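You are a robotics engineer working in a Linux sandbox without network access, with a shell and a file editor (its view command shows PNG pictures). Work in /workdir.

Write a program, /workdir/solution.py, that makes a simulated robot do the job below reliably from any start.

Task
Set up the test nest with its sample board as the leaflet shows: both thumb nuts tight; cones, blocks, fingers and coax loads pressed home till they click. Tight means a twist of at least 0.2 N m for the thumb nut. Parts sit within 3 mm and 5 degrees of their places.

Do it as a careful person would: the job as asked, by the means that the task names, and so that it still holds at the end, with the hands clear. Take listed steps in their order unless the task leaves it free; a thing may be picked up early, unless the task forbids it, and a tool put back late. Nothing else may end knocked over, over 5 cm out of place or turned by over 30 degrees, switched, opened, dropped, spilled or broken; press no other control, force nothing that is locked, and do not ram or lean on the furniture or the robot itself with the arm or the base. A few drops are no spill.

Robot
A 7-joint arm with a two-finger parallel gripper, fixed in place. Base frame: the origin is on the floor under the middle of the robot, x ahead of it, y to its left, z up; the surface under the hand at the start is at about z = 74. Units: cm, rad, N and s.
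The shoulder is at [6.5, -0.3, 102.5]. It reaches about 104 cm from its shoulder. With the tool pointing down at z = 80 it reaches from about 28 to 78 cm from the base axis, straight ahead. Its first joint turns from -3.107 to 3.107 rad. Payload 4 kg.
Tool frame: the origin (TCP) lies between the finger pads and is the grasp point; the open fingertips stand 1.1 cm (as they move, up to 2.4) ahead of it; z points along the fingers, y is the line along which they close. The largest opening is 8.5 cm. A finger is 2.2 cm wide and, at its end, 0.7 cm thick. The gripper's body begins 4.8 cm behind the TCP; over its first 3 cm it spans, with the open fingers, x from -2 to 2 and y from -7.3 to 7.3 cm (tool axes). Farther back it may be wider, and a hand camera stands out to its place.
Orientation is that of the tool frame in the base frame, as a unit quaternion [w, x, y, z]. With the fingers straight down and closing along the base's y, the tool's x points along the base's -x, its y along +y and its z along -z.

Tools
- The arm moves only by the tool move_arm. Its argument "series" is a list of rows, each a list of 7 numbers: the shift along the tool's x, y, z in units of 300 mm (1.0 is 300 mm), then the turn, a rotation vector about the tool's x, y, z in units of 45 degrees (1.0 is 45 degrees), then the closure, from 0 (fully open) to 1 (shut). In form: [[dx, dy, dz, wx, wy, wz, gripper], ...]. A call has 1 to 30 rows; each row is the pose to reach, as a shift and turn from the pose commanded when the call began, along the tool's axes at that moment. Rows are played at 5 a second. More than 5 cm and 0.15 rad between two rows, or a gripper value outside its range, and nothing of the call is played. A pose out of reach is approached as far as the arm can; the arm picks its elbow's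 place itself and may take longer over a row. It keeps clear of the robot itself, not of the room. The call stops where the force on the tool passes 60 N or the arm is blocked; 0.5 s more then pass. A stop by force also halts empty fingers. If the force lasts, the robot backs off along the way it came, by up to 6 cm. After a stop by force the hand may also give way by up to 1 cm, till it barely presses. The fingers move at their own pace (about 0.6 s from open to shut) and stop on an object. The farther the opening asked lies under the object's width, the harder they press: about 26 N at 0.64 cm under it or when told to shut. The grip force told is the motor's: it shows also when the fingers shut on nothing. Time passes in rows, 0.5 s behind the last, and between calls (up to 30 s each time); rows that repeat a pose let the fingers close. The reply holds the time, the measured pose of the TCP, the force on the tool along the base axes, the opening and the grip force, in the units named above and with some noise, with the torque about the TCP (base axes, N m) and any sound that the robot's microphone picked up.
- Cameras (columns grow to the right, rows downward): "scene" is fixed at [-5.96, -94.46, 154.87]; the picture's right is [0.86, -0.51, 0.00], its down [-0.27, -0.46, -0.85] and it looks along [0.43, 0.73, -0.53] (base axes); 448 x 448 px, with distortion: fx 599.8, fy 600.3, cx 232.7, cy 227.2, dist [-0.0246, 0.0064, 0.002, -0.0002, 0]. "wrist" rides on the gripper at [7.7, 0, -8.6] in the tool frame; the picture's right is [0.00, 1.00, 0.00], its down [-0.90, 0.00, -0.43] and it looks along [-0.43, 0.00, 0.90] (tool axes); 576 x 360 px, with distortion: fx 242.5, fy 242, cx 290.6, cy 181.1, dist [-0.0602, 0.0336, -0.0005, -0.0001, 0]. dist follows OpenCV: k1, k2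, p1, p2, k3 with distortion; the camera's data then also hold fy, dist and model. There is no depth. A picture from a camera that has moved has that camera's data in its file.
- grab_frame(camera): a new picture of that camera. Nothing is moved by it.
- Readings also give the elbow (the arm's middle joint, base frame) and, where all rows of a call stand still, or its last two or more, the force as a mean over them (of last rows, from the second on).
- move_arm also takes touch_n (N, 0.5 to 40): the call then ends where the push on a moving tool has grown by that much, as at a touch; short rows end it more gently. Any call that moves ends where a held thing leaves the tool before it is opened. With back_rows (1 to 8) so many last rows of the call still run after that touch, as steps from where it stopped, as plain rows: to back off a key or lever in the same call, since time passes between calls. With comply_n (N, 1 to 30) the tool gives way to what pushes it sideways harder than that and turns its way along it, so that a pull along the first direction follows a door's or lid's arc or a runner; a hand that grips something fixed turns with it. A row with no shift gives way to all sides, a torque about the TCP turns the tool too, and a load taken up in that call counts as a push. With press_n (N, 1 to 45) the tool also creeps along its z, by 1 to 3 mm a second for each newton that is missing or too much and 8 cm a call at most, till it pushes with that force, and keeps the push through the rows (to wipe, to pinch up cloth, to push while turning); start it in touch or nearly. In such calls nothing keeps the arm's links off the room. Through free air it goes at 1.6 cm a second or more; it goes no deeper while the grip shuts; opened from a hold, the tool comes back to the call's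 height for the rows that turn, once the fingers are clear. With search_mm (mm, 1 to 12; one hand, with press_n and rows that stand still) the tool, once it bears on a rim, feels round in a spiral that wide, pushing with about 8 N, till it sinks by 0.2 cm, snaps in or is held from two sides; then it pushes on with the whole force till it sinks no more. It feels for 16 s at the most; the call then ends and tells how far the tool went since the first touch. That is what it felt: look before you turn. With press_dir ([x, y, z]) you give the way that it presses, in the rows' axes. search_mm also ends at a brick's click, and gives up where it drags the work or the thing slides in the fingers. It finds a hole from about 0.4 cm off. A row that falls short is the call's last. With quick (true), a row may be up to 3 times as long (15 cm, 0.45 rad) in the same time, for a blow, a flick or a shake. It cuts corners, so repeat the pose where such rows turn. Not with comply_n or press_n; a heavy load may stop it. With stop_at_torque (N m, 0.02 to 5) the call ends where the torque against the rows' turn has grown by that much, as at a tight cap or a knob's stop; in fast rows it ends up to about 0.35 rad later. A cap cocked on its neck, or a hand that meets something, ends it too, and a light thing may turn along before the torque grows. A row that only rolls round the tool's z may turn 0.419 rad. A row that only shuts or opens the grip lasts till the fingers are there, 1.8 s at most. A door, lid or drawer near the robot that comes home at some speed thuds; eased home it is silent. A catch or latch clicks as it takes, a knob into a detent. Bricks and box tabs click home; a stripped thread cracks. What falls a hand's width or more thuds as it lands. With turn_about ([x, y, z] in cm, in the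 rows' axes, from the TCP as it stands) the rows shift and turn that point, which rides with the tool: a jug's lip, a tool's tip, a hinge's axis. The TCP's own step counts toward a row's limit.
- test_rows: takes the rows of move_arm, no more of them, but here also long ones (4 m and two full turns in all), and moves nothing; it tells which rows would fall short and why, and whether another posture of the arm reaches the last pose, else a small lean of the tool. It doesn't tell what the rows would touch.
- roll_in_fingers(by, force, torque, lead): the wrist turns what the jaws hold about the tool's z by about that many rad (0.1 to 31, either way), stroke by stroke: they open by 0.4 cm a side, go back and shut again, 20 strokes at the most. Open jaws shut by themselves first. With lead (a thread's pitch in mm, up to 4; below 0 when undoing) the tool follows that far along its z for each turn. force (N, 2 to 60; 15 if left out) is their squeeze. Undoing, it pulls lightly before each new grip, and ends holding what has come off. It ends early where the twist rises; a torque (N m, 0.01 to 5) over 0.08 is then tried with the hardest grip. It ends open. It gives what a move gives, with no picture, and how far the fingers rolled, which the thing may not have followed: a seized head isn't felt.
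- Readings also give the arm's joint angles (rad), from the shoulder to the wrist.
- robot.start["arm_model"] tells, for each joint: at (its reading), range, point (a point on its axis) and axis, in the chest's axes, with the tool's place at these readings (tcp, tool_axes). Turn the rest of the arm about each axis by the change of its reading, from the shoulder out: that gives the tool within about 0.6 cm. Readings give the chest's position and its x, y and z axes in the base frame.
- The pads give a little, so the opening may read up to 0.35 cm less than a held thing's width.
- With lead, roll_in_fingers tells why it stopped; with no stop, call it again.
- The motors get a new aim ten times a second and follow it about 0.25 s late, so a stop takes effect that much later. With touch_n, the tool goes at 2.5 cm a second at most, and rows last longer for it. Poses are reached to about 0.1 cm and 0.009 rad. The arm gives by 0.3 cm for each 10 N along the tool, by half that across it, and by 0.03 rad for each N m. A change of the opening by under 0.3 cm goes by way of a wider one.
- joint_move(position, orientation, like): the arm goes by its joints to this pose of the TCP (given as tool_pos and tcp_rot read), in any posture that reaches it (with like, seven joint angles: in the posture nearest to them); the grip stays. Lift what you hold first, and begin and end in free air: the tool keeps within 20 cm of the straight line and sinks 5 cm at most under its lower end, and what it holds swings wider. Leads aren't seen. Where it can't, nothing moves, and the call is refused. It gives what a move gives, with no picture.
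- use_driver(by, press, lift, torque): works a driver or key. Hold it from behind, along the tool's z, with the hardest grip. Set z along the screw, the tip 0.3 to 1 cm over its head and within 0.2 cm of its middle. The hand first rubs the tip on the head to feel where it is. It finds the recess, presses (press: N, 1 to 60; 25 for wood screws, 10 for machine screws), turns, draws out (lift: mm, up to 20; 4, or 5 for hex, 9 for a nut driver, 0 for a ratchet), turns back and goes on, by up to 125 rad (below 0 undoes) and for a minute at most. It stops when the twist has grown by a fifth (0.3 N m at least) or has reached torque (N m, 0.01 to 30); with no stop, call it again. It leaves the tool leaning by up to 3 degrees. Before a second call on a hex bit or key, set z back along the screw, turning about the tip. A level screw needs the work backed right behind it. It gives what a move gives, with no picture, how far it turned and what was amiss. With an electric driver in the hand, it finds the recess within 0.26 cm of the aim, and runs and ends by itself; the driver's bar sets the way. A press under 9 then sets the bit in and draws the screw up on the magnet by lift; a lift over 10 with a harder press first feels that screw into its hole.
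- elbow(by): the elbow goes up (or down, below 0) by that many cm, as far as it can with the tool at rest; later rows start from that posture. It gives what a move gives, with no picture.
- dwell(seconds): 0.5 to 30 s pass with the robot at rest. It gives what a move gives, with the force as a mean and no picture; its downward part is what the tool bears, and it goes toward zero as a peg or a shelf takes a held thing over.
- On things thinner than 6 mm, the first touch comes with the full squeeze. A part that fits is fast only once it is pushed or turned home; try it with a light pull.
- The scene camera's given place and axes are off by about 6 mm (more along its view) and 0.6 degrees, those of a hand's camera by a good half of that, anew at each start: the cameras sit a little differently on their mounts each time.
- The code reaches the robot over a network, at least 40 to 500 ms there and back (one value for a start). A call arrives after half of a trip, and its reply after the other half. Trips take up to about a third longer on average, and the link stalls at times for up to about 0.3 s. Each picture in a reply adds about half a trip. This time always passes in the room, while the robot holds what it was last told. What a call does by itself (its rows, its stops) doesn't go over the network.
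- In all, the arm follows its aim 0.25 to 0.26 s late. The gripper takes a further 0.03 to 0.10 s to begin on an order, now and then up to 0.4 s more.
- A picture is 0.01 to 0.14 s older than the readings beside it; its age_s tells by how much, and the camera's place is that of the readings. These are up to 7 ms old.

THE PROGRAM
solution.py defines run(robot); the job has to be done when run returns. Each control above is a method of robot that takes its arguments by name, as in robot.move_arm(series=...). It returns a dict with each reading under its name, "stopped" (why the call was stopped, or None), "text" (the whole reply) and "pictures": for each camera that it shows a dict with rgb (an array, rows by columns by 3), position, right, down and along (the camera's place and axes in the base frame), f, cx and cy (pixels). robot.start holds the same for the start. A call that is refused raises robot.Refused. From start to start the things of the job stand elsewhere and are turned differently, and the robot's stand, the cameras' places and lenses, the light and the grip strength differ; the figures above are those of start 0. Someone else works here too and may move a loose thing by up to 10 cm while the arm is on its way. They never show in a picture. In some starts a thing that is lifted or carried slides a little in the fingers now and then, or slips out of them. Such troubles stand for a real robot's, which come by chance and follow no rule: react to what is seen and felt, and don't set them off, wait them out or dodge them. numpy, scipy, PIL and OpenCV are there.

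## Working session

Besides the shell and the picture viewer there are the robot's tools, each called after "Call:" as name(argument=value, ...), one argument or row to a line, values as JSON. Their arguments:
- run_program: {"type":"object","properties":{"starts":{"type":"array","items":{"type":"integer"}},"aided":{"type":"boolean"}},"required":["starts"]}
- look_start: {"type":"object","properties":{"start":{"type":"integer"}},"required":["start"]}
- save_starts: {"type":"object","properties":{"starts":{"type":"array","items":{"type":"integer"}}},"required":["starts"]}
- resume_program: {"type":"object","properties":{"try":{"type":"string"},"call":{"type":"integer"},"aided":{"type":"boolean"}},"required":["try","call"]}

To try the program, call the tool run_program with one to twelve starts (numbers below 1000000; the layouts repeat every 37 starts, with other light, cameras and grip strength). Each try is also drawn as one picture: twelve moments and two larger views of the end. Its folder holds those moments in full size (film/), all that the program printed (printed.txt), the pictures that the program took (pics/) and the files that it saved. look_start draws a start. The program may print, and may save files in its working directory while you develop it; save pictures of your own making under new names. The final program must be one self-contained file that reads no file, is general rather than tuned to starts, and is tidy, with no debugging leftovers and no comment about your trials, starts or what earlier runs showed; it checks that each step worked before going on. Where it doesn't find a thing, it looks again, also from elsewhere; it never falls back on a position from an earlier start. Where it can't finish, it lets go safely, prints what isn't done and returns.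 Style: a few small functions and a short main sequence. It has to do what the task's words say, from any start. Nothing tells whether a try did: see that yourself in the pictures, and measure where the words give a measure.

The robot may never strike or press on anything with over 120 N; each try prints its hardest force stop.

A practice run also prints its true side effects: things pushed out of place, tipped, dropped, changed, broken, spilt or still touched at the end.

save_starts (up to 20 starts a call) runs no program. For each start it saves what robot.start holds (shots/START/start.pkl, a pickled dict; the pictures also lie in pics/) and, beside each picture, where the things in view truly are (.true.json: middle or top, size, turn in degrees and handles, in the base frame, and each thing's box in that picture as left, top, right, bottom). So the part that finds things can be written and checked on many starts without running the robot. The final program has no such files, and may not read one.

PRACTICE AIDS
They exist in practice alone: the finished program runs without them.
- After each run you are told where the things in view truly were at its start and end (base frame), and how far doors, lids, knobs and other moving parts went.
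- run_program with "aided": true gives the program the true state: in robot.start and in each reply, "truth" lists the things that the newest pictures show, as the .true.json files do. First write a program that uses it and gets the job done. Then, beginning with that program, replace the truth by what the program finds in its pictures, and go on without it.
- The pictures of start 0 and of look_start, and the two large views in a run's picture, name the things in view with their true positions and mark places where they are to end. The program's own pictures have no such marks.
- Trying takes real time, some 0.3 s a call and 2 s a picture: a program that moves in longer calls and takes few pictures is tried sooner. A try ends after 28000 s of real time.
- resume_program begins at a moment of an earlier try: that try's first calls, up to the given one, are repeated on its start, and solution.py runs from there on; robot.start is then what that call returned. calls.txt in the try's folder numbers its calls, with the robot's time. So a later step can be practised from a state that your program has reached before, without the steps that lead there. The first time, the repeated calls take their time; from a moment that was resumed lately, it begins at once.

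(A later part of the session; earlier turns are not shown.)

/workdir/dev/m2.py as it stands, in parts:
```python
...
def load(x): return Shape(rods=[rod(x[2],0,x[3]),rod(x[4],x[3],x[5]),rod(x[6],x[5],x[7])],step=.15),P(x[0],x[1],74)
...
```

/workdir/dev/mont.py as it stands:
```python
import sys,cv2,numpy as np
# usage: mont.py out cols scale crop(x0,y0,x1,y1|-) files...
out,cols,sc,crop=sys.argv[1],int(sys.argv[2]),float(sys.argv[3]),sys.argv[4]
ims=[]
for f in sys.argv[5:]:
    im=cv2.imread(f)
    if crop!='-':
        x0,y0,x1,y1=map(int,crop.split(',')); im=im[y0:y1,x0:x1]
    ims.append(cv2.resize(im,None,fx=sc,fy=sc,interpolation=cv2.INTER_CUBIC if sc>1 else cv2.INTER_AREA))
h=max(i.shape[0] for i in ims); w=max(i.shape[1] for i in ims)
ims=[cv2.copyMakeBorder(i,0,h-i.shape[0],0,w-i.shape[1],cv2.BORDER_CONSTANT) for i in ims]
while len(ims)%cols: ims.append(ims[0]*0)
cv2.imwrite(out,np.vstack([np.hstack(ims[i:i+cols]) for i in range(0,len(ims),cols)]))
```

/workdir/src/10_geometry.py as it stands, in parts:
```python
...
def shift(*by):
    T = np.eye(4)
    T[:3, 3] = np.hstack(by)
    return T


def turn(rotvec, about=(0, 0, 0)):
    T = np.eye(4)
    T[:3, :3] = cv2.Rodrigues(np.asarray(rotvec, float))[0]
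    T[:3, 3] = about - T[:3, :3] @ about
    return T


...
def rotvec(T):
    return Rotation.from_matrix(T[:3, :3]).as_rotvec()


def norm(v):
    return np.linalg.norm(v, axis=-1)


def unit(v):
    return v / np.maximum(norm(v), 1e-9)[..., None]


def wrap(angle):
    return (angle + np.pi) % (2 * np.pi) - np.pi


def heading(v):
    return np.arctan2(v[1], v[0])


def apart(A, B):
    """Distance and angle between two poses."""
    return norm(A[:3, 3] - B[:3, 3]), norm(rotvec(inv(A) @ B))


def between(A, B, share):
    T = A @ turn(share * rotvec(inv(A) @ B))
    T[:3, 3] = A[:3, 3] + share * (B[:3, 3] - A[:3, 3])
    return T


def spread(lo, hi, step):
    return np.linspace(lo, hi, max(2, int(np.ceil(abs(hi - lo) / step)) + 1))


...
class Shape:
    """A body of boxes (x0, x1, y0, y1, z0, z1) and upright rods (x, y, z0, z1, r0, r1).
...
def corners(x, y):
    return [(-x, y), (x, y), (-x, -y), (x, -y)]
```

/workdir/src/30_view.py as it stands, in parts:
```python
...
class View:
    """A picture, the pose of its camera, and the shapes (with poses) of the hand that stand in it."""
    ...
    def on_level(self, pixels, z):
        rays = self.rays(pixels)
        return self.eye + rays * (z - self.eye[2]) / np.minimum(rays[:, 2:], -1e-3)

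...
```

View /workdir/v/a.png

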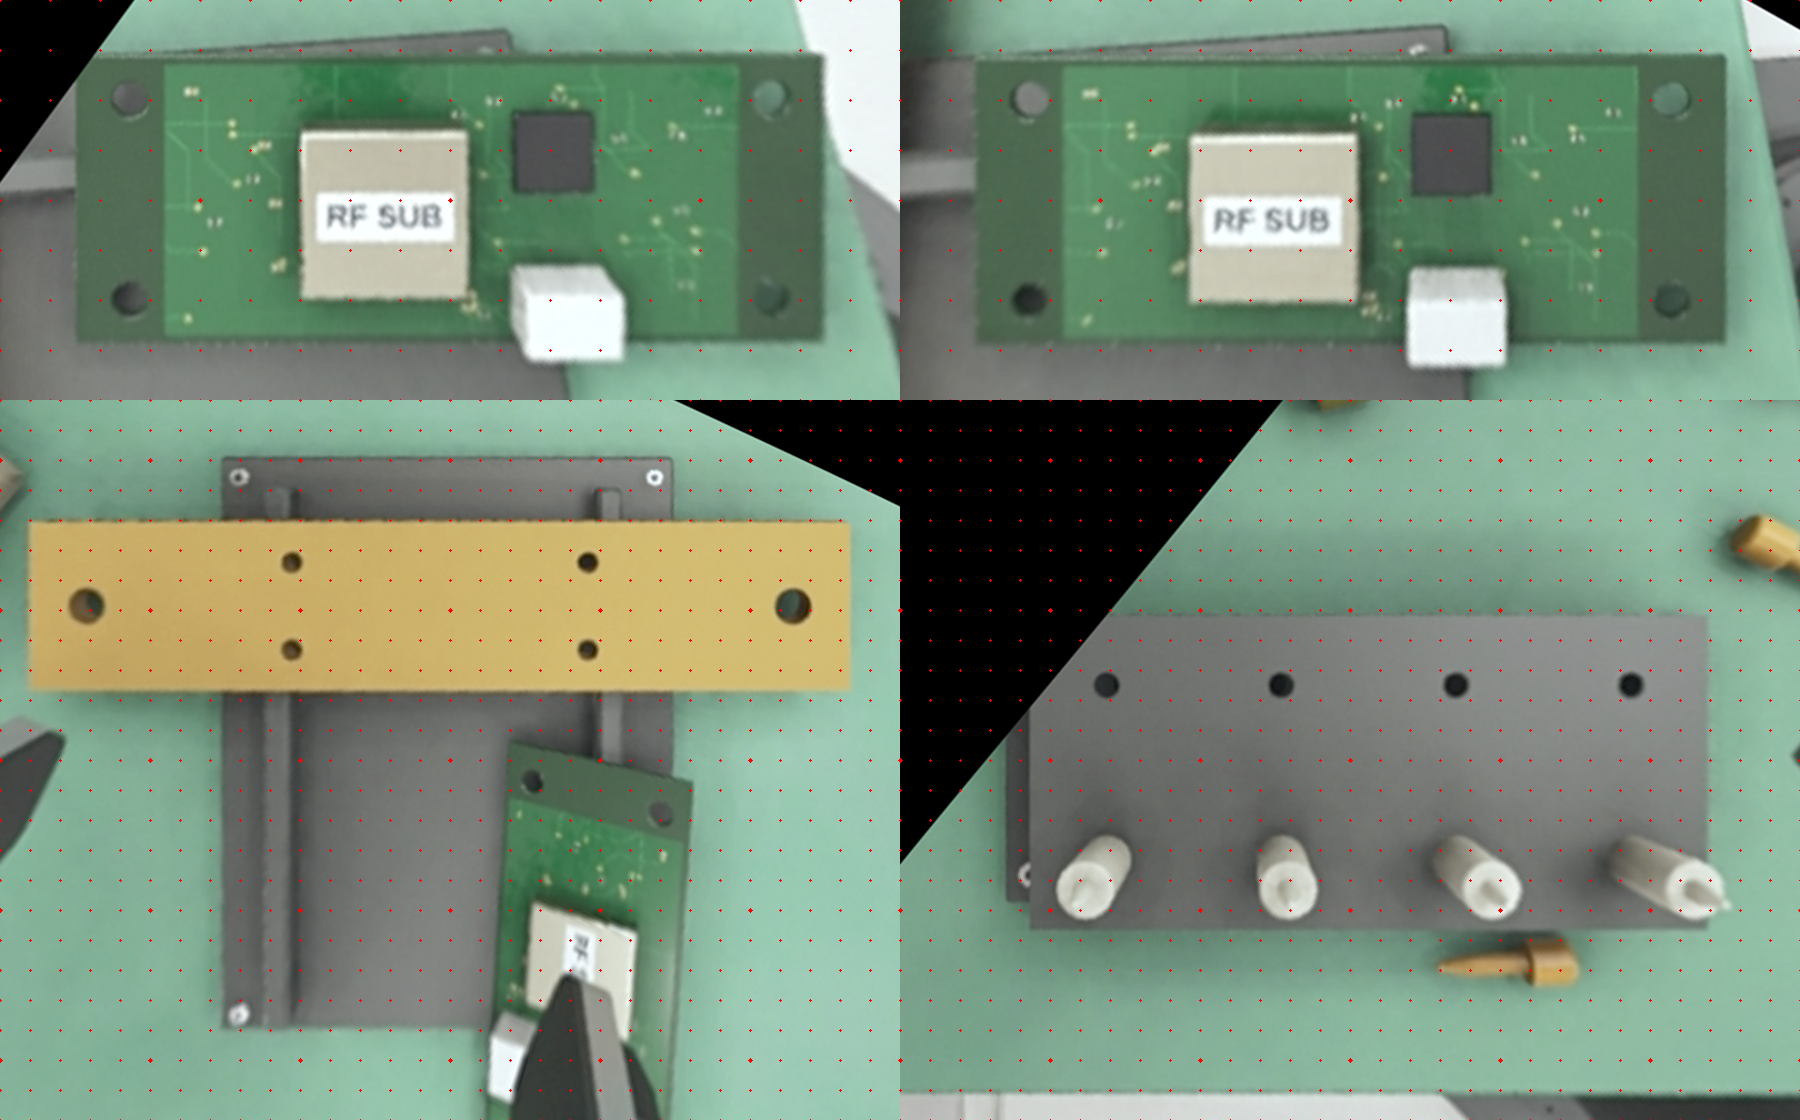

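```bash
cd /workdir; cat > src/20_models.py <<'EOF'


# ---------------------------------------------------------------- the things of the job

DECK, BOARD_SEAT, PLATE_SEAT, PLATE_TOP, POST_TOP = 3.4, 6.1, 8.4, 9.2, 10.7
CONE_HOLES, FINGER_HOLES = corners(6.4, 2.0), corners(4.4, 1.3)
POSTS, JACKS = [(-10.5, 0), (10.5, 0)], [(-3.0, -5.0), (3.0, -5.0)]
POCKETS = {'yellow': -3.75, 'red': -1.25, 'blue': 1.25, 'green': 3.75}
CONE_STANDS = [(x, -2.5) for x in (-7.5, -2.5, 2.5, 7.5)]

BASE = Shape([box(13, 6.5, 0, DECK), box(4.95, 1.7, DECK, DECK + 0.6)],
             [part for at in POSTS for part in (rod(0.5, DECK, 9.1, *at), rod(0.4, 9.1, POST_TOP, *at))]
             + [part for at in JACKS for part in (rod(0.5, DECK, 3.65, *at), rod(0.25, 3.65, 4.6, *at))],
             [(*at, DECK, 0.3) for at in CONE_HOLES] + [(*at, DECK, 0.36) for at in corners(11.53, 5.02)], 0.3)
HOLDER = Shape([box(9.7, 4.5, 0.3, 3.4), box(11.5, 4.5, 0, 0.3)],
               rings=[(x, -y, 3.4, 0.3) for x, y in CONE_STANDS], step=0.3)
TRAY = Shape([box(7.5, 9.5, 0, 0.3), box(0.4, 8.5, 0.3, 1.6, -5), box(0.4, 8.5, 0.3, 1.6, 5)],
             rings=[(*at, 0.3, 0.3) for at in corners(6.93, 8.93)], step=0.3)
LEAFLET = Shape([(-21.2, 21.2, 0, 0.3, 0, 30.4)], step=0.5)
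LEAFLET_LEAN = turn(np.radians(-30) * X)
CONE = Shape(rods=[rod(0.28, -1, 0), rod(0.7, 0, 2.7), rod(0.27, 2.7, 3.1), rod(0.27, 3.1, 3.8, to=0.09)], step=0.15)
BLOCK = Shape([box(0.9, 1.4, 0, 2.12)], step=0.15)
BOARD = Shape([box(7.5, 2.9, 0, 0.16), box(1.6, 1.6, 0.16, 0.72, -1.4), box(0.9, 0.6, 0.16, 1.13, 2.1, -1.9),
               box(0.8, 0.8, 0.16, 0.3, 2.0, 0.9)], rings=[(*at, 0.16, 0.33) for at in CONE_HOLES])
SLEEVE = Shape(rods=[rod(1.09, 0, 5)], rings=[(0, 0, 5, 0.54)], step=0.15)
PLATE = Shape([box(12.23, 2.51, 0, 0.8)],
              rings=[(*at, 0.8, 0.29) for at in FINGER_HOLES] + [(*at, 0.8, 0.52) for at in POSTS])
NUT = Shape(rods=[rod(0.8, 0, 0.55), rod(1.38, 0.55, 1.5)], rings=[(0, 0, 1.5, 0.43)], step=0.15)
FINGER = Shape(rods=[rod(0.11, -2.9, -1.9, to=0.29), rod(0.29, -1.9, 0), rod(0.69, 0, 1.37)], step=0.15)
LOAD = Shape(rods=[rod(0.72, 0, 1.05), rod(0.6, 1.05, 2.03), rod(0.62, 2.03, 2.33)], step=0.15)
EOF
cat > src/40_kinematics.py <<'EOF'


# ---------------------------------------------------------------- the arm's reach and the hand's shape

SHOULDER = np.array([6.0, 0.0, 102.5])
UPPER_ARM, FOREARM, HAND_LENGTH = 42.1, 31.45, 30.95
JOINT_ROOM = np.array([[-2.6, 2.6], [-0.6, 1.9], [-1, 1], [0.22, 2.46], [-2.3, 2.3], [-1.92, 1.92], [-2.8, 2.8]])
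DOWN = turn(np.pi * X)
FULL_OPENING = 8.54


def joints_for(T):
    """The joint angles that reach a pose with the elbow up, or None."""
    wrist = T[:3, 3] - HAND_LENGTH * T[:3, 2] - SHOULDER
    span = norm(wrist)
    cosine = (span ** 2 - UPPER_ARM ** 2 - FOREARM ** 2) / (2 * UPPER_ARM * FOREARM)
    if abs(cosine) > 1:
        return None
    swing, bend = heading(wrist), np.arccos(cosine)
    lean = np.arccos(wrist[2] / span) - np.arctan2(FOREARM * np.sin(bend), UPPER_ARM + FOREARM * cosine)
    M = (turn(swing * Z) @ turn((lean + bend) * Y)).T[:3, :3] @ T[:3, :3]
    twist, flex, roll = heading(M[:, 2]), np.arccos(np.clip(M[2, 2], -1, 1)), np.arctan2(-M[2, 1], M[2, 0])
    if abs(twist) > np.pi / 2:
        twist, flex, roll = wrap(twist + np.pi), -flex, wrap(roll + np.pi)
    q = np.array([swing, lean, 0, bend, -twist, flex, -roll])
    return q if ((q > JOINT_ROOM[:, 0]) & (q < JOINT_ROOM[:, 1])).all() else None


def pose_for(q):
    return (shift(SHOULDER) @ turn(q[0] * Z) @ turn(q[1] * Y) @ shift(UPPER_ARM * Z) @ turn(q[3] * Y)
            @ shift(FOREARM * Z) @ turn(-q[4] * Z) @ turn(q[5] * Y) @ turn((np.pi - q[6]) * Z) @ shift(HAND_LENGTH * Z))


def fingertip(opening):
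    """How far the fingertips stand ahead of the TCP."""
    return np.interp(opening, (0, 1.3, 2.1, 3.4, 4.5, 5.55, 6.8, 7.7, 8.54),
                     (2.39, 2.45, 2.43, 2.33, 2.18, 1.99, 1.68, 1.41, 1.1))


def hand_boxes(opening, margin=0.0):
    """The hand as boxes in the tool frame; the margin is added to all but the fingers."""
    half, tip = opening / 2, fingertip(opening)
    finger = np.array([(-1.1, 1.1, half, half + 0.75, tip - 3.8, tip),
                       (-0.8, 0.8, half + 0.7, half + 1.35, tip - 4.2, tip - 0.6),
                       (-1.45, 1.45, half - 0.1, half + 1.7, tip - 5.3, tip - 3.7),
                       (-1.45, 1.45, half, half + 3.3, tip - 6.5, tip - 4.4)])
    body = np.array([(-2, 2, -max(half + 4, 5.5), max(half + 4, 5.5), -7.0, tip - 5.8),
                     (-2, 2, -7.4, 7.4, -10, -6.5), (-3.9, 3.9, -3.9, 3.9, -21, -10.2),
                     (-5.5, -3, -2.5, 2.5, -12.4, -8.6), (3, 7.9, -4.7, 4.7, -17.2, -14.1),
                     (6.4, 9.9, -1.4, 1.4, -12, -8.6), (3, 7, -1, 1, -13.3, -10.6), (-5, 5, -5, 5, -36, -21)])
    body += margin * np.tile([-1, 1], 3)
    return np.vstack([finger, finger[:, [0, 1, 3, 2, 4, 5]] * (1, 1, -1, -1, 1, 1), body]).reshape(-1, 3, 2)
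EOF
cat > dev/t_ik.py <<'EOF'
for f in ('10_geometry','20_models','30_view','40_kinematics'): exec(open(f'/workdir/src/{f}.py').read())
np.set_printoptions(precision=3,suppress=True,linewidth=200)
def TQ(p,q):
    T=shift(p); T[:3,:3]=Rotation.from_quat([*q[1:],q[0]]).as_matrix(); return T
for T in (TQ([28.78,35.73,109.35],[0,0,1,0]),TQ([64.58, 11.83, 95.39],[-0.039, 0.779, 0.048, 0.623]),shift(50,0,80)@DOWN@turn(.4*X)@turn(.3*Z)):
    q=joints_for(T); print(q,apart(pose_for(q),T))
EOF
python3 dev/t_ik.py
cat > dev/arm0.py <<'EOF'
import pickle,time
def read_pose(rep):
    w,*v=rep['tcp_rot']; T=shift(rep['tool_pos']); T[:3,:3]=Rotation.from_quat([*v,w]).as_matrix(); return T
class Arm:
    def __init__(s,robot):
        s.robot=robot; s.closure=0.; s.note(robot.start); s.aim=s.pose
    def note(s,rep):
        s.rep=rep; s.pose=read_pose(rep); return rep
    def play(s,poses,**kw):
        for k in range(0,len(poses),30):
            rows=[]
            for T in poses[k:k+30]:
                D=inv(s.aim)@T; rows.append([float(x) for x in (*D[:3,3]/30,*rotvec(D)/(np.pi/4),s.closure)])
            rep=s.note(s.robot.move_arm(series=rows,**kw)); s.aim=T
            if rep['stopped'] or 'out of reach' in rep['text'] or 'press_n' in kw:
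                s.aim=s.pose; return rep
        return rep
    def line(s,T,step=4.5,hold=0,**kw):
        d,a=apart(s.aim,T); n=int(max(1,np.ceil(d/step),np.ceil(a/.14)))
        return s.play([between(s.aim,T,k/n) for k in range(1,n+1)]+[T]*hold,**kw)
    def jm(s,T):
        x,y,z,w=Rotation.from_matrix(T[:3,:3]).as_quat()
        s.note(s.robot.joint_move(position=T[:3,3].tolist(),orientation=[w,x,y,z],like=joints_for(T).tolist())); s.aim=T
    def shot(s,name,cam='wrist'):
        rep=s.robot.grab_frame(camera=cam); pic=dict(rep['pictures'][cam]); pic['tool_pos']=s.pose[:3,3]; pic['R']=s.pose[:3,:3]; pic['truth']=rep.get('truth'); pic['grip']=s.rep['grip_width']
        pickle.dump(pic,open(name+'.pkl','wb')); return pic
np.set_printoptions(precision=3,suppress=True,linewidth=200)
EOF
cat src/{10,20,30,40}_*.py dev/arm0.py > solution.py; cat >> solution.py <<'EOF'
def spot(az,r,tilt,z=105): return shift(6,0,0)@turn(az*Z)@shift(r,0,z)@turn(-tilt*Y)@DOWN
def run(robot):
    a=Arm(robot); pickle.dump(dict(robot.start),open('start.pkl','wb'))
    sc=View(robot.start['pictures']['scene']); rgb=sc.rgb.astype(float)
    v,u=np.nonzero((rgb[...,1]>1.12*rgb[...,0])&(rgb[...,1]>1.08*rgb[...,2]))
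    P=sc.on_level(np.c_[u,v][::7],BENCH)-SHOULDER; P=P[norm(P[:,:2])<90]
    az=np.arctan2(P[:,1],P[:,0]); lo,hi=np.percentile(az,[1.5,98.5]); 
    if robot.start['tool_pos'][1]>0: lo,hi=hi,lo
    poses=[spot(z,32,.19) for z in spread(lo,hi,.5)]+[spot(z,60,.4) for z in spread(hi*.9+lo*.1,lo*.9+hi*.1,.36)]
    a.line(shift(0,0,max(0,105-a.aim[2,3]))@a.aim)
    a.jm(poses[0])
    for k,T in enumerate(poses):
        r=a.line(T,hold=1); a.shot(f'S{k}')
        if r['stopped'] or 'out of' in r['text']: print(r['text'])
    a.line(spot((lo+hi)/2,58,1.0,108),hold=1); a.shot('LF')
    print(np.degrees([lo,hi]),len(poses),a.rep['joint angles'],a.rep['time'])
    if robot.start['tool_pos'][0] in (28.78,37.6):
        T=spot(0,45,0,95); a.line(T); rng=np.random.default_rng(0)
        for d in (.05,.15,.4,1.,3.):
            E=[]
            for k in range(8):
                T=shift(d*unit(rng.normal(size=3)))@T; a.line(T); E.append((a.pose-T)[:3,3])
            print(d,np.mean(E,0),np.std(E,0),np.array(E)[:,0])
EOF
```

```text
[ 1.003  0.266  0.     1.395 -0.     1.481  2.138] (np.float64(1.6280579355608324e-14), np.float64(4.3216640108414144e-16))
[ 0.276  0.739  0.     2.359 -0.153 -1.306  0.006] (np.float64(3.182604911552452e-14), np.float64(6.195359807345454e-16))
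[-0.267  0.715  0.     1.817 -0.55   0.801  0.393] (np.float64(1.4210854715202004e-14), np.float64(7.435801274716424e-17))
```

Call:
run_program(
  starts=[0,1,2,3,4,5,6,7,8,9,10,11],
  aided=true,
)

```text
start 0: the program ran to its end; ended at 65 s after 69 calls; force stops 0; side effects: none; picture: runs/009_start0/film.png
truly, at the start (base frame, cm): test nest base middle [47.3, 6.5, 79.3], turned -39.0 degrees; sample board middle [37.1, -24.6, 76.0], turned 176.0 degrees; spacer sleeve middle [59.3, 53.8, 76.5], turned -93.0 degrees; spacer sleeve middle [49.1, 48.9, 76.5], turned 164.0 degrees; press plate middle [49.5, -20.5, 76.0], turned -90.0 degrees; guide cone middle [37.0, 48.0, 78.8], turned -90.0 degrees; guide cone middle [37.0, 43.0, 78.8], turned -90.0 degrees; guide cone middle [37.0, 38.0, 78.8], turned -90.0 degrees; guide cone middle [37.0, 33.0, 78.8], turned -90.0 degrees; probe block middle [52.7, 40.9, 75.3], turned 103.0 degrees; probe block middle [59.5, 25.4, 75.3], turned -132.0 degrees; probe block middle [65.9, 19.0, 75.3], turned 112.0 degrees; probe block middle [68.3, 41.1, 75.3], turned 45.0 degrees; thumb nut middle [72.8, -16.6, 74.7], turned -163.0 degrees; thumb nut middle [60.4, -37.3, 74.7], turned 145.0 degrees; push finger middle [32.9, 35.6, 74.7], turned -177.0 degrees
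truly, at the end (base frame, cm): test nest base middle [47.3, 6.5, 79.3], turned -39.0 degrees; sample board middle [37.1, -24.6, 76.0], turned 176.0 degrees; spacer sleeve middle [59.3, 53.8, 76.5], turned -93.0 degrees; spacer sleeve middle [49.1, 48.9, 76.5], turned 164.0 degrees; press plate middle [49.5, -20.5, 76.0], turned -90.0 degrees; guide cone middle [37.0, 48.0, 78.8], turned -90.0 degrees; guide cone middle [37.0, 43.0, 78.8], turned -90.0 degrees; guide cone middle [37.0, 38.0, 78.8], turned -90.0 degrees; guide cone middle [37.0, 33.0, 78.8], turned -90.0 degrees; probe block middle [52.7, 40.9, 75.3], turned 103.0 degrees; probe block middle [59.5, 25.4, 75.3], turned -132.0 degrees; probe block middle [65.9, 19.0, 75.3], turned 112.0 degrees; probe block middle [68.3, 41.1, 75.3], turned 45.0 degrees; thumb nut middle [72.8, -16.6, 74.7], turned -163.0 degrees; thumb nut middle [60.4, -37.3, 74.7], turned 145.0 degrees; push finger middle [32.9, 35.6, 74.7], turned -177.0 degrees
[ 65.778 -57.612] 12 [-0.04, 0.173, -0.131, 2.047, -0.379, -0.077, 0.382] 32.8
0.05 [-0.028 -0.001 -0.055] [0.101 0.027 0.047] [-0.239 -0.117 -0.035 -0.04   0.014  0.052  0.094  0.05 ]
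0.15 [-0.039  0.041 -0.079] [0.036 0.051 0.038] [-0.015  0.006 -0.039 -0.118 -0.042 -0.063 -0.031 -0.012]
0.4 [ 0.009  0.011 -0.05 ] [0.054 0.04  0.064] [-0.021  0.051 -0.035 -0.048  0.034  0.12   0.016 -0.042]
1.0 [-0.079  0.06  -0.084] [0.079 0.046 0.053] [-0.015 -0.039  0.076 -0.103 -0.133 -0.116 -0.103 -0.203]
3.0 [ 0.045  0.139 -0.21 ] [0.109 0.209 0.113] [-0.171  0.001 -0.016 -0.013  0.163  0.097  0.12   0.178]

start 1: the program ran to its end; ended at 79 s after 67 calls; force stops 0; side effects: none; picture: runs/009_start1/film.png
truly, at the start (base frame, cm): test nest base middle [54.5, -1.9, 79.3], turned 133.0 degrees; sample board middle [47.2, -39.8, 75.7], turned -110.0 degrees; spacer sleeve middle [64.9, 19.9, 76.5], turned -100.0 degrees; spacer sleeve middle [61.5, 44.1, 76.5], turned -78.0 degrees; press plate middle [59.5, -30.5, 76.0], turned -90.0 degrees; guide cone middle [47.0, 38.0, 78.8], turned -90.0 degrees; guide cone middle [47.0, 33.0, 78.8], turned -90.0 degrees; guide cone middle [47.0, 28.0, 78.8], turned -90.0 degrees; guide cone middle [47.0, 23.0, 78.8], turned -90.0 degrees; probe block middle [42.4, 44.5, 75.3], turned 108.0 degrees; probe block middle [75.3, 32.7, 75.3], turned 23.0 degrees; probe block middle [73.2, 14.6, 75.3], turned 43.0 degrees; probe block middle [63.5, 28.7, 75.3], turned 86.0 degrees; thumb nut middle [46.9, -19.3, 74.7], turned 2.0 degrees; thumb nut middle [72.5, -7.7, 74.7], turned 16.0 degrees; push finger middle [49.0, 15.5, 74.7], turned 49.0 degrees
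truly, at the end (base frame, cm): test nest base middle [54.5, -1.9, 79.3], turned 133.0 degrees; sample board middle [47.2, -39.8, 75.7], turned -110.0 degrees; spacer sleeve middle [64.9, 19.9, 76.5], turned -100.0 degrees; spacer sleeve middle [61.5, 44.1, 76.5], turned -78.0 degrees; press plate middle [59.5, -30.5, 76.0], turned -90.0 degrees; guide cone middle [47.0, 38.0, 78.8], turned -90.0 degrees; guide cone middle [47.0, 33.0, 78.8], turned -90.0 degrees; guide cone middle [47.0, 28.0, 78.8], turned -90.0 degrees; guide cone middle [47.0, 23.0, 78.8], turned -90.0 degrees; probe block middle [42.4, 44.5, 75.3], turned 108.0 degrees; probe block middle [73.2, 14.6, 75.3], turned 43.0 degrees; probe block middle [63.5, 28.7, 75.3], turned 86.0 degrees; thumb nut middle [46.9, -19.3, 74.7], turned 2.0 degrees; thumb nut middle [72.5, -7.7, 74.7], turned 16.0 degrees; push finger middle [55.1, 23.5, 74.7], turned 159.0 degrees; push finger middle [49.0, 15.5, 74.7], turned 49.0 degrees
[ 55.117 -59.363] 11 [-0.234, 0.171, -0.213, 2.065, -0.295, -0.094, 0.318] 37.3
0.05 [ 0.034 -0.011 -0.021] [0.031 0.058 0.039] [ 0.041  0.023  0.045  0.1   -0.016  0.032  0.014  0.03 ]
0.15 [-0.034  0.029 -0.051] [0.038 0.032 0.075] [-0.085  0.006 -0.009  0.002 -0.072 -0.073  0.009 -0.052]
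0.4 [ 0.008  0.025 -0.053] [0.055 0.032 0.045] [ 0.039  0.101 -0.005  0.022  0.014  0.03  -0.034 -0.102]
1.0 [ 0.034  0.037 -0.002] [0.039 0.081 0.083] [ 0.055 -0.029 -0.024  0.067  0.037  0.024  0.067  0.077]
3.0 [-0.089 -0.033 -0.041] [0.113 0.103 0.07 ] [ 0.099  0.051 -0.136 -0.273 -0.187 -0.113 -0.08  -0.072]

start 2: the program ran to its end; ended at 33 s after 28 calls; force stops 0; side effects: none; picture: runs/009_start2/film.png
truly, at the start (base frame, cm): test nest base middle [56.9, 8.8, 79.3], turned 87.0 degrees; sample board middle [70.5, -25.4, 74.6], turned 178.0 degrees; spacer sleeve middle [54.9, 34.1, 76.5], turned 34.0 degrees; spacer sleeve middle [46.5, 17.3, 76.5], turned 159.0 degrees; press plate middle [54.5, -25.5, 76.0], turned -90.0 degrees; guide cone middle [42.0, 43.0, 78.8], turned -90.0 degrees; guide cone middle [42.0, 38.0, 78.8], turned -90.0 degrees; guide cone middle [42.0, 33.0, 78.8], turned -90.0 degrees; guide cone middle [42.0, 28.0, 78.8], turned -90.0 degrees; probe block middle [54.8, 28.1, 75.3], turned -99.0 degrees; probe block middle [37.6, 49.0, 75.3], turned -39.0 degrees; probe block middle [36.2, 31.4, 75.3], turned -51.0 degrees; probe block middle [68.6, 26.5, 75.3], turned 63.0 degrees; thumb nut middle [65.2, -15.9, 74.7], turned -83.0 degrees; thumb nut middle [69.7, -3.8, 74.7], turned -96.0 degrees; push finger middle [45.1, 25.3, 76.6], turned 24.0 degrees
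truly, at the end (base frame, cm): test nest base middle [56.9, 8.8, 79.3], turned 87.0 degrees; sample board middle [70.5, -25.4, 74.6], turned 178.0 degrees; spacer sleeve middle [54.9, 34.1, 76.5], turned 34.0 degrees; spacer sleeve middle [46.5, 17.3, 76.5], turned 159.0 degrees; press plate middle [54.5, -25.5, 76.0], turned -90.0 degrees; guide cone middle [42.0, 43.0, 78.8], turned -90.0 degrees; guide cone middle [42.0, 38.0, 78.8], turned -90.0 degrees; guide cone middle [42.0, 33.0, 78.8], turned -90.0 degrees; guide cone middle [42.0, 28.0, 78.8], turned -90.0 degrees; probe block middle [54.8, 28.1, 75.3], turned -99.0 degrees; probe block middle [37.6, 49.0, 75.3], turned -39.0 degrees; probe block middle [36.2, 31.4, 75.3], turned -51.0 degrees; probe block middle [68.6, 26.5, 75.3], turned 63.0 degrees; thumb nut middle [65.2, -15.9, 74.7], turned -83.0 degrees; thumb nut middle [69.7, -3.8, 74.7], turned -96.0 degrees; push finger middle [45.1, 25.3, 76.6], turned 24.0 degrees
[-54.55   60.665] 12 [0.164, 0.164, 0.133, 2.063, 0.328, -0.087, -0.333] 32.8

start 3: the program ran to its end; ended at 34 s after 28 calls; force stops 0; side effects: none; picture: runs/009_start3/film.png
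truly, at the start (base frame, cm): test nest base middle [50.1, 1.8, 79.3], turned -4.0 degrees; sample board middle [40.1, -35.9, 75.6], turned -102.0 degrees; spacer sleeve middle [67.4, 40.0, 76.5], turned 119.0 degrees; spacer sleeve middle [49.8, 41.6, 76.5], turned 137.0 degrees; press plate middle [49.5, -25.5, 76.0], turned -90.0 degrees; guide cone middle [37.0, 43.0, 78.8], turned -90.0 degrees; guide cone middle [37.0, 38.0, 78.8], turned -90.0 degrees; guide cone middle [37.0, 33.0, 78.8], turned -90.0 degrees; guide cone middle [37.0, 28.0, 78.8], turned -90.0 degrees; probe block middle [61.5, 39.4, 75.3], turned -122.0 degrees; probe block middle [59.8, 29.4, 75.3], turned -62.0 degrees; probe block middle [48.4, 20.1, 75.3], turned 170.0 degrees; probe block middle [58.8, 47.5, 75.3], turned 162.0 degrees; thumb nut middle [63.7, -23.9, 74.7], turned -92.0 degrees; thumb nut middle [74.9, -32.6, 74.7], turned -176.0 degrees; push finger middle [46.6, 13.3, 74.7], turned -173.0 degrees
truly, at the end (base frame, cm): test nest base middle [50.1, 1.8, 79.3], turned -4.0 degrees; sample board middle [40.1, -35.9, 75.6], turned -102.0 degrees; spacer sleeve middle [67.4, 40.0, 76.5], turned 119.0 degrees; spacer sleeve middle [49.8, 41.6, 76.5], turned 137.0 degrees; press plate middle [49.5, -25.5, 76.0], turned -90.0 degrees; guide cone middle [37.0, 43.0, 78.8], turned -90.0 degrees; guide cone middle [37.0, 38.0, 78.8], turned -90.0 degrees; guide cone middle [37.0, 33.0, 78.8], turned -90.0 degrees; guide cone middle [37.0, 28.0, 78.8], turned -90.0 degrees; probe block middle [61.5, 39.4, 75.3], turned -122.0 degrees; probe block middle [59.8, 29.4, 75.3], turned -62.0 degrees; probe block middle [48.4, 20.1, 75.3], turned 170.0 degrees; probe block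 middle [58.8, 47.5, 75.3], turned 162.0 degrees; thumb nut middle [63.7, -23.9, 74.7], turned -92.0 degrees; thumb nut middle [74.9, -32.6, 74.7], turned -176.0 degrees; push finger middle [46.6, 13.3, 74.7], turned -173.0 degrees
[-56.996  63.805] 12 [0.215, 0.171, 0.178, 2.059, 0.326, -0.094, -0.337] 34.1

start 4: the program ran to its end; ended at 36 s after 28 calls; force stops 0; side effects: none; picture: runs/009_start4/film.png
truly, at the start (base frame, cm): test nest base middle [46.5, -5.0, 79.3], turned -90.0 degrees; sample board middle [31.8, -35.4, 76.2], turned 46.0 degrees; spacer sleeve middle [26.9, 8.2, 76.5], turned 11.0 degrees; spacer sleeve middle [49.1, 25.9, 76.5], turned 19.0 degrees; press plate middle [44.5, -35.5, 76.0], turned -90.0 degrees; guide cone middle [32.0, 33.0, 78.8], turned -90.0 degrees; guide cone middle [32.0, 28.0, 78.8], turned -90.0 degrees; guide cone middle [32.0, 23.0, 78.8], turned -90.0 degrees; guide cone middle [32.0, 18.0, 78.8], turned -90.0 degrees; probe block middle [27.4, 3.7, 75.3], turned 29.0 degrees; probe block middle [44.5, 11.9, 75.3], turned -19.0 degrees; probe block middle [48.8, 38.4, 75.3], turned -140.0 degrees; probe block middle [31.9, -4.4, 75.3], turned -55.0 degrees; thumb nut middle [31.9, -13.9, 74.7], turned 153.0 degrees; thumb nut middle [53.0, -31.1, 74.7], turned -148.0 degrees; push finger middle [54.8, 30.0, 74.7], turned -31.0 degrees
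truly, at the end (base frame, cm): test nest base middle [46.5, -5.0, 79.3], turned -90.0 degrees; sample board middle [31.8, -35.4, 76.2], turned 46.0 degrees; spacer sleeve middle [26.9, 8.2, 76.5], turned 11.0 degrees; spacer sleeve middle [49.1, 25.9, 76.5], turned 19.0 degrees; press plate middle [44.5, -35.5, 76.0], turned -90.0 degrees; guide cone middle [32.0, 33.0, 78.8], turned -90.0 degrees; guide cone middle [32.0, 28.0, 78.8], turned -90.0 degrees; guide cone middle [32.0, 23.0, 78.8], turned -90.0 degrees; guide cone middle [32.0, 18.0, 78.8], turned -90.0 degrees; probe block middle [27.4, 3.7, 75.3], turned 29.0 degrees; probe block middle [44.5, 11.9, 75.3], turned -19.0 degrees; probe block middle [48.8, 38.4, 75.3], turned -140.0 degrees; probe block middle [31.9, -4.4, 75.3], turned -55.0 degrees; thumb nut middle [31.9, -13.9, 74.7], turned 153.0 degrees; thumb nut middle [53.0, -31.1, 74.7], turned -148.0 degrees; push finger middle [54.8, 30.0, 74.7], turned -31.0 degrees
[-68.611  52.961] 12 [-0.003, 0.171, 0.154, 2.056, 0.333, -0.087, -0.344] 36.2

start 5: the program ran to its end; ended at 50 s after 28 calls; force stops 0; side effects: none; picture: runs/009_start5/film.png
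truly, at the start (base frame, cm): test nest base middle [56.8, -2.3, 79.3], turned -12.0 degrees; sample board middle [58.4, -48.2, 74.6], turned 179.0 degrees; spacer sleeve middle [54.6, 43.0, 76.5], turned 32.0 degrees; spacer sleeve middle [64.4, 15.9, 76.5], turned 174.0 degrees; press plate middle [54.4, -30.3, 76.0], turned -88.0 degrees; guide cone middle [42.0, 38.0, 78.8], turned -90.0 degrees; guide cone middle [42.0, 33.0, 78.8], turned -90.0 degrees; guide cone middle [42.0, 28.0, 78.8], turned -90.0 degrees; guide cone middle [42.0, 23.0, 78.8], turned -90.0 degrees; probe block middle [77.8, 31.7, 75.3], turned 106.0 degrees; probe block middle [36.1, 32.5, 75.3], turned 30.0 degrees; probe block middle [64.6, 22.0, 75.3], turned 124.0 degrees; probe block middle [61.8, 43.0, 75.3], turned -158.0 degrees; thumb nut middle [77.5, -32.6, 74.7], turned 90.0 degrees; thumb nut middle [73.3, -27.4, 74.7], turned 99.0 degrees; push finger middle [53.3, 15.9, 74.7], turned 144.0 degrees
truly, at the end (base frame, cm): test nest base middle [56.8, -2.3, 79.3], turned -12.0 degrees; sample board middle [58.4, -48.2, 74.6], turned 179.0 degrees; spacer sleeve middle [54.6, 43.0, 76.5], turned 32.0 degrees; spacer sleeve middle [64.4, 15.9, 76.5], turned 174.0 degrees; press plate middle [54.4, -30.3, 76.0], turned -88.0 degrees; guide cone middle [42.0, 38.0, 78.8], turned -90.0 degrees; guide cone middle [42.0, 33.0, 78.8], turned -90.0 degrees; guide cone middle [42.0, 28.0, 78.8], turned -90.0 degrees; guide cone middle [42.0, 23.0, 78.8], turned -90.0 degrees; probe block middle [77.8, 31.7, 75.3], turned 106.0 degrees; probe block middle [36.1, 32.5, 75.3], turned 30.0 degrees; probe block middle [64.6, 22.0, 75.3], turned 124.0 degrees; probe block middle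 [61.8, 43.0, 75.3], turned -158.0 degrees; thumb nut middle [77.5, -32.6, 74.7], turned 90.0 degrees; thumb nut middle [73.3, -27.4, 74.7], turned 99.0 degrees; push finger middle [53.3, 15.9, 74.7], turned 144.0 degrees
[ 56.564 -58.811] 12 [-0.199, 0.185, -0.204, 2.053, -0.367, -0.096, 0.387] 48.7

start 6: the program ran to its end; ended at 41 s after 24 calls; force stops 0; side effects: none; picture: runs/009_start6/film.png
truly, at the start (base frame, cm): test nest base middle [56.9, 15.5, 79.3], turned 175.0 degrees; sample board middle [49.8, -23.7, 75.8], turned -69.0 degrees; spacer sleeve middle [60.6, 47.9, 76.5], turned 44.0 degrees; spacer sleeve middle [48.1, 28.0, 76.5], turned -8.0 degrees; press plate middle [59.5, -15.5, 76.0], turned -90.0 degrees; guide cone middle [47.0, 53.0, 78.8], turned -90.0 degrees; guide cone middle [47.0, 48.0, 78.8], turned -90.0 degrees; guide cone middle [47.0, 43.0, 78.8], turned -90.0 degrees; guide cone middle [47.0, 38.0, 78.8], turned -90.0 degrees; probe block middle [64.7, 29.9, 75.3], turned -56.0 degrees; probe block middle [50.6, 60.2, 75.3], turned -148.0 degrees; probe block middle [60.4, 62.5, 75.3], turned 61.0 degrees; probe block middle [71.8, 41.5, 75.3], turned 53.0 degrees; thumb nut middle [41.4, -1.0, 74.7], turned 176.0 degrees; thumb nut middle [54.2, 0.9, 74.7], turned 96.0 degrees; push finger middle [59.5, 43.0, 74.7], turned -119.0 degrees
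truly, at the end (base frame, cm): test nest base middle [56.9, 15.5, 79.3], turned 175.0 degrees; sample board middle [49.8, -23.7, 75.8], turned -69.0 degrees; spacer sleeve middle [60.6, 47.9, 76.5], turned 44.0 degrees; spacer sleeve middle [48.1, 28.0, 76.5], turned -8.0 degrees; press plate middle [59.5, -15.5, 76.0], turned -90.0 degrees; guide cone middle [47.0, 53.0, 78.8], turned -90.0 degrees; guide cone middle [47.0, 48.0, 78.8], turned -90.0 degrees; guide cone middle [47.0, 43.0, 78.8], turned -90.0 degrees; guide cone middle [47.0, 38.0, 78.8], turned -90.0 degrees; probe block middle [64.7, 29.9, 75.3], turned -56.0 degrees; probe block middle [50.6, 60.2, 75.3], turned -148.0 degrees; probe block middle [60.4, 62.5, 75.3], turned 61.0 degrees; probe block middle [71.8, 41.5, 75.3], turned 53.0 degrees; thumb nut middle [41.4, -1.0, 74.7], turned 176.0 degrees; thumb nut middle [54.2, 0.9, 74.7], turned 96.0 degrees; push finger middle [59.5, 43.0, 74.7], turned -119.0 degrees
[ 57.894 -44.808] 10 [-0.058, 0.178, -0.19, 2.053, -0.314, -0.089, 0.332] 40.5

start 7: the program ran to its end; ended at 37 s after 28 calls; force stops 0; side effects: none; picture: runs/009_start7/film.png
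truly, at the start (base frame, cm): test nest base middle [41.9, 11.8, 79.3], turned 113.0 degrees; sample board middle [33.1, -7.8, 74.6], turned 177.0 degrees; spacer sleeve middle [26.4, 42.5, 76.5], turned 147.0 degrees; spacer sleeve middle [60.9, 10.6, 76.5], turned 46.0 degrees; press plate middle [44.5, -20.5, 76.0], turned -90.0 degrees; guide cone middle [32.0, 48.0, 78.8], turned -90.0 degrees; guide cone middle [32.0, 43.0, 78.8], turned -90.0 degrees; guide cone middle [32.0, 38.0, 78.8], turned -90.0 degrees; guide cone middle [32.0, 33.0, 78.8], turned -90.0 degrees; probe block middle [26.9, 56.2, 75.3], turned -48.0 degrees; probe block middle [49.7, 40.7, 75.3], turned -88.0 degrees; probe block middle [61.3, 4.6, 75.3], turned -14.0 degrees; probe block middle [26.1, 12.8, 75.3], turned 137.0 degrees; thumb nut middle [58.0, 20.5, 74.7], turned -84.0 degrees; thumb nut middle [61.4, -25.6, 74.7], turned -4.0 degrees; push finger middle [44.4, 32.9, 74.7], turned -56.0 degrees
truly, at the end (base frame, cm): test nest base middle [41.9, 11.8, 79.3], turned 113.0 degrees; sample board middle [33.1, -7.8, 74.6], turned 177.0 degrees; spacer sleeve middle [26.4, 42.5, 76.5], turned 147.0 degrees; spacer sleeve middle [60.9, 10.6, 76.5], turned 46.0 degrees; press plate middle [44.5, -20.5, 76.0], turned -90.0 degrees; guide cone middle [32.0, 48.0, 78.8], turned -90.0 degrees; guide cone middle [32.0, 43.0, 78.8], turned -90.0 degrees; guide cone middle [32.0, 38.0, 78.8], turned -90.0 degrees; guide cone middle [32.0, 33.0, 78.8], turned -90.0 degrees; probe block middle [26.9, 56.2, 75.3], turned -48.0 degrees; probe block middle [49.7, 40.7, 75.3], turned -88.0 degrees; probe block middle [61.3, 4.6, 75.3], turned -14.0 degrees; probe block middle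 [26.1, 12.8, 75.3], turned 137.0 degrees; thumb nut middle [58.0, 20.5, 74.7], turned -84.0 degrees; thumb nut middle [61.4, -25.6, 74.7], turned -4.0 degrees; push finger middle [44.4, 32.9, 74.7], turned -56.0 degrees
[-44.5    73.186] 12 [0.379, 0.162, 0.148, 2.068, 0.297, -0.094, -0.305] 36.9

start 8: the program ran to its end; ended at 38 s after 30 calls; force stops 0; side effects: none; picture: runs/009_start8/film.png
truly, at the start (base frame, cm): test nest base middle [46.5, 10.0, 79.3], turned -90.0 degrees; sample board middle [31.5, -25.9, 76.2], turned -154.0 degrees; spacer sleeve middle [26.6, 43.1, 76.5], turned 9.0 degrees; spacer sleeve middle [33.1, 4.1, 76.5], turned -79.0 degrees; press plate middle [44.5, -20.5, 76.0], turned -90.0 degrees; guide cone middle [32.0, 48.0, 78.8], turned -90.0 degrees; guide cone middle [32.0, 43.0, 78.8], turned -90.0 degrees; guide cone middle [32.0, 38.0, 78.8], turned -90.0 degrees; guide cone middle [32.0, 33.0, 78.8], turned -90.0 degrees; probe block middle [74.9, 36.7, 75.3], turned 174.0 degrees; probe block middle [34.3, 13.0, 75.3], turned -130.0 degrees; probe block middle [48.7, 33.5, 75.3], turned 167.0 degrees; probe block middle [58.3, 16.5, 75.3], turned 66.0 degrees; thumb nut middle [59.2, -0.4, 74.7], turned -73.0 degrees; thumb nut middle [44.9, -38.4, 74.7], turned -74.0 degrees; push finger middle [57.7, 25.5, 74.7], turned -61.0 degrees
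truly, at the end (base frame, cm): test nest base middle [46.5, 10.0, 79.3], turned -90.0 degrees; sample board middle [31.5, -25.9, 76.2], turned -154.0 degrees; spacer sleeve middle [26.6, 43.1, 76.5], turned 9.0 degrees; spacer sleeve middle [33.1, 4.1, 76.5], turned -79.0 degrees; press plate middle [44.5, -20.5, 76.0], turned -90.0 degrees; guide cone middle [32.0, 48.0, 78.8], turned -90.0 degrees; guide cone middle [32.0, 43.0, 78.8], turned -90.0 degrees; guide cone middle [32.0, 38.0, 78.8], turned -90.0 degrees; guide cone middle [32.0, 33.0, 78.8], turned -90.0 degrees; probe block middle [74.9, 36.7, 75.3], turned 174.0 degrees; probe block middle [34.3, 13.0, 75.3], turned -130.0 degrees; probe block middle [48.7, 33.5, 75.3], turned 167.0 degrees; probe block middle [58.3, 16.5, 75.3], turned 66.0 degrees; thumb nut middle [59.2, -0.4, 74.7], turned -73.0 degrees; thumb nut middle [44.9, -38.4, 74.7], turned -74.0 degrees; push finger middle [57.7, 25.5, 74.7], turned -61.0 degrees
[ 69.975 -59.616] 13 [-0.098, 0.18, -0.206, 2.059, -0.297, -0.099, 0.323] 37.3

start 9: the program ran to its end; ended at 36 s after 28 calls; force stops 0; side effects: none; picture: runs/009_start9/film.png
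truly, at the start (base frame, cm): test nest base middle [39.0, -27.0, 79.3], turned 124.0 degrees; sample board middle [29.6, -73.3, 74.6], turned -116.0 degrees; spacer sleeve middle [59.2, -17.3, 76.5], turned 137.0 degrees; spacer sleeve middle [61.9, -34.1, 76.5], turned -161.0 degrees; press plate middle [17.0, -53.0, 76.0], turned -135.0 degrees; guide cone middle [56.6, 4.2, 78.8], turned -135.0 degrees; guide cone middle [53.0, 0.7, 78.8], turned -135.0 degrees; guide cone middle [49.5, -2.8, 78.8], turned -135.0 degrees; guide cone middle [46.0, -6.4, 78.8], turned -135.0 degrees; probe block middle [66.5, -19.5, 75.3], turned 157.0 degrees; probe block middle [61.5, -26.5, 75.3], turned -178.0 degrees; probe block middle [26.8, -31.9, 75.3], turned -5.0 degrees; probe block middle [60.4, -5.4, 75.3], turned 102.0 degrees; thumb nut middle [25.9, -60.7, 74.7], turned 59.0 degrees; thumb nut middle [32.8, -77.2, 74.7], turned 6.0 degrees; push finger middle [53.3, -24.8, 74.7], turned -156.0 degrees
truly, at the end (base frame, cm): test nest base middle [39.0, -27.0, 79.3], turned 124.0 degrees; sample board middle [29.6, -73.3, 74.6], turned -116.0 degrees; spacer sleeve middle [59.2, -17.3, 76.5], turned 137.0 degrees; spacer sleeve middle [61.9, -34.1, 76.5], turned -161.0 degrees; press plate middle [17.0, -53.0, 76.0], turned -135.0 degrees; guide cone middle [56.6, 4.2, 78.8], turned -135.0 degrees; guide cone middle [53.0, 0.7, 78.8], turned -135.0 degrees; guide cone middle [49.5, -2.8, 78.8], turned -135.0 degrees; guide cone middle [46.0, -6.4, 78.8], turned -135.0 degrees; probe block middle [66.5, -19.5, 75.3], turned 157.0 degrees; probe block middle [61.5, -26.5, 75.3], turned -178.0 degrees; probe block middle [26.8, -31.9, 75.3], turned -5.0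 degrees; probe block middle [60.4, -5.4, 75.3], turned 102.0 degrees; thumb nut middle [25.9, -60.7, 74.7], turned 59.0 degrees; thumb nut middle [32.8, -77.2, 74.7], turned 6.0 degrees; push finger middle [53.3, -24.8, 74.7], turned -156.0 degrees
[-103.212   13.796] 12 [-0.75, 0.162, 0.056, 2.072, 0.276, -0.098, -0.272] 35.7

start 10: the program ran to its end; ended at 35 s after 24 calls; force stops 0; side effects: none; picture: runs/009_start10/film.png
truly, at the start (base frame, cm): test nest base middle [52.8, 13.0, 79.3], turned -110.0 degrees; sample board middle [63.7, -31.9, 74.6], turned 140.0 degrees; spacer sleeve middle [29.6, 47.5, 76.5], turned 20.0 degrees; spacer sleeve middle [52.8, 49.7, 76.5], turned -144.0 degrees; press plate middle [49.5, -15.5, 76.0], turned -90.0 degrees; guide cone middle [37.0, 53.0, 78.8], turned -90.0 degrees; guide cone middle [37.0, 48.0, 78.8], turned -90.0 degrees; guide cone middle [37.0, 43.0, 78.8], turned -90.0 degrees; guide cone middle [37.0, 38.0, 78.8], turned -90.0 degrees; probe block middle [35.4, 13.6, 75.3], turned 81.0 degrees; probe block middle [66.3, 43.5, 75.3], turned -151.0 degrees; probe block middle [61.1, 57.5, 75.3], turned 50.0 degrees; probe block middle [57.0, 33.3, 75.3], turned -35.0 degrees; thumb nut middle [67.0, 7.4, 74.7], turned -58.0 degrees; thumb nut middle [39.9, -27.8, 74.7], turned -19.0 degrees; push finger middle [53.6, 59.0, 74.7], turned -23.0 degrees
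truly, at the end (base frame, cm): test nest base middle [52.8, 13.0, 79.3], turned -110.0 degrees; sample board middle [63.7, -31.9, 74.6], turned 140.0 degrees; spacer sleeve middle [29.6, 47.5, 76.5], turned 20.0 degrees; spacer sleeve middle [52.8, 49.7, 76.5], turned -144.0 degrees; press plate middle [49.5, -15.5, 76.0], turned -90.0 degrees; guide cone middle [37.0, 53.0, 78.8], turned -90.0 degrees; guide cone middle [37.0, 48.0, 78.8], turned -90.0 degrees; guide cone middle [37.0, 43.0, 78.8], turned -90.0 degrees; guide cone middle [37.0, 38.0, 78.8], turned -90.0 degrees; probe block middle [35.4, 13.6, 75.3], turned 81.0 degrees; probe block middle [66.3, 43.5, 75.3], turned -151.0 degrees; probe block middle [61.1, 57.5, 75.3], turned 50.0 degrees; probe block middle [57.0, 33.3, 75.3], turned -35.0 degrees; thumb nut middle [67.0, 7.4, 74.7], turned -58.0 degrees; thumb nut middle [39.9, -27.8, 74.7], turned -19.0 degrees; push finger middle [53.6, 59.0, 74.7], turned -23.0 degrees
[ 68.772 -32.93 ] 10 [0.18, 0.173, -0.152, 2.058, -0.314, -0.094, 0.326] 34.1

start 11: the program ran to its end; ended at 40 s after 28 calls; force stops 0; side effects: none; picture: runs/009_start11/film.png
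truly, at the start (base frame, cm): test nest base middle [52.7, 17.3, 79.3], turned -178.0 degrees; sample board middle [68.6, -35.2, 74.6], turned 106.0 degrees; spacer sleeve middle [48.9, 42.3, 76.5], turned 152.0 degrees; spacer sleeve middle [57.5, 35.4, 76.5], turned 58.0 degrees; press plate middle [49.5, -20.5, 76.0], turned -90.0 degrees; guide cone middle [37.0, 48.0, 78.8], turned -90.0 degrees; guide cone middle [37.0, 43.0, 78.8], turned -90.0 degrees; guide cone middle [37.0, 38.0, 78.8], turned -90.0 degrees; guide cone middle [37.0, 33.0, 78.8], turned -90.0 degrees; probe block middle [52.8, 30.7, 75.3], turned 175.0 degrees; probe block middle [39.2, 57.7, 75.3], turned -117.0 degrees; probe block middle [34.7, 13.7, 75.3], turned -76.0 degrees; probe block middle [33.8, 60.1, 75.3], turned 70.0 degrees; thumb nut middle [44.3, 4.3, 74.7], turned -5.0 degrees; thumb nut middle [38.3, -7.0, 74.7], turned -59.0 degrees; push finger middle [58.1, 29.1, 74.7], turned -71.0 degrees
truly, at the end (base frame, cm): test nest base middle [52.7, 17.3, 79.3], turned -178.0 degrees; sample board middle [68.6, -35.2, 74.6], turned 106.0 degrees; spacer sleeve middle [48.9, 42.3, 76.5], turned 152.0 degrees; spacer sleeve middle [57.5, 35.4, 76.5], turned 58.0 degrees; press plate middle [49.5, -20.5, 76.0], turned -90.0 degrees; guide cone middle [37.0, 48.0, 78.8], turned -90.0 degrees; guide cone middle [37.0, 43.0, 78.8], turned -90.0 degrees; guide cone middle [37.0, 38.0, 78.8], turned -90.0 degrees; guide cone middle [37.0, 33.0, 78.8], turned -90.0 degrees; probe block middle [52.8, 30.7, 75.3], turned 175.0 degrees; probe block middle [39.2, 57.7, 75.3], turned -117.0 degrees; probe block middle [34.7, 13.7, 75.3], turned -76.0 degrees; probe block middle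 [33.8, 60.1, 75.3], turned 70.0 degrees; thumb nut middle [44.3, 4.3, 74.7], turned -5.0 degrees; thumb nut middle [38.3, -7.0, 74.7], turned -59.0 degrees; push finger middle [58.1, 29.1, 74.7], turned -71.0 degrees
[ 69.778 -56.514] 12 [-0.049, 0.178, -0.187, 2.059, -0.34, -0.099, 0.353] 39.2
```

```bash
cd /workdir
python3 - <<'EOF'
import pickle,cv2,numpy as np
ims=[pickle.load(open(f'runs/009_start{i}/LF.pkl','rb'))['rgb'][:,:,::-1] for i in range(12)]
cv2.imwrite('v/a.png',np.vstack([np.hstack([im[:240,70:520] for im in ims[i:i+4]]) for i in (0,4,8)]))
ims=[pickle.load(open(f'runs/009_start{i}/S{k}.pkl','rb'))['rgb'][:,:,::-1] for i,k in [(1,1),(1,2),(1,3),(1,6),(1,7),(1,9),(5,1),(5,8),(9,7)]]
cv2.imwrite('v/b.png',np.vstack([np.hstack(ims[i:i+3]) for i in (0,3,6)]))
EOF
```

```text
(no output)
```

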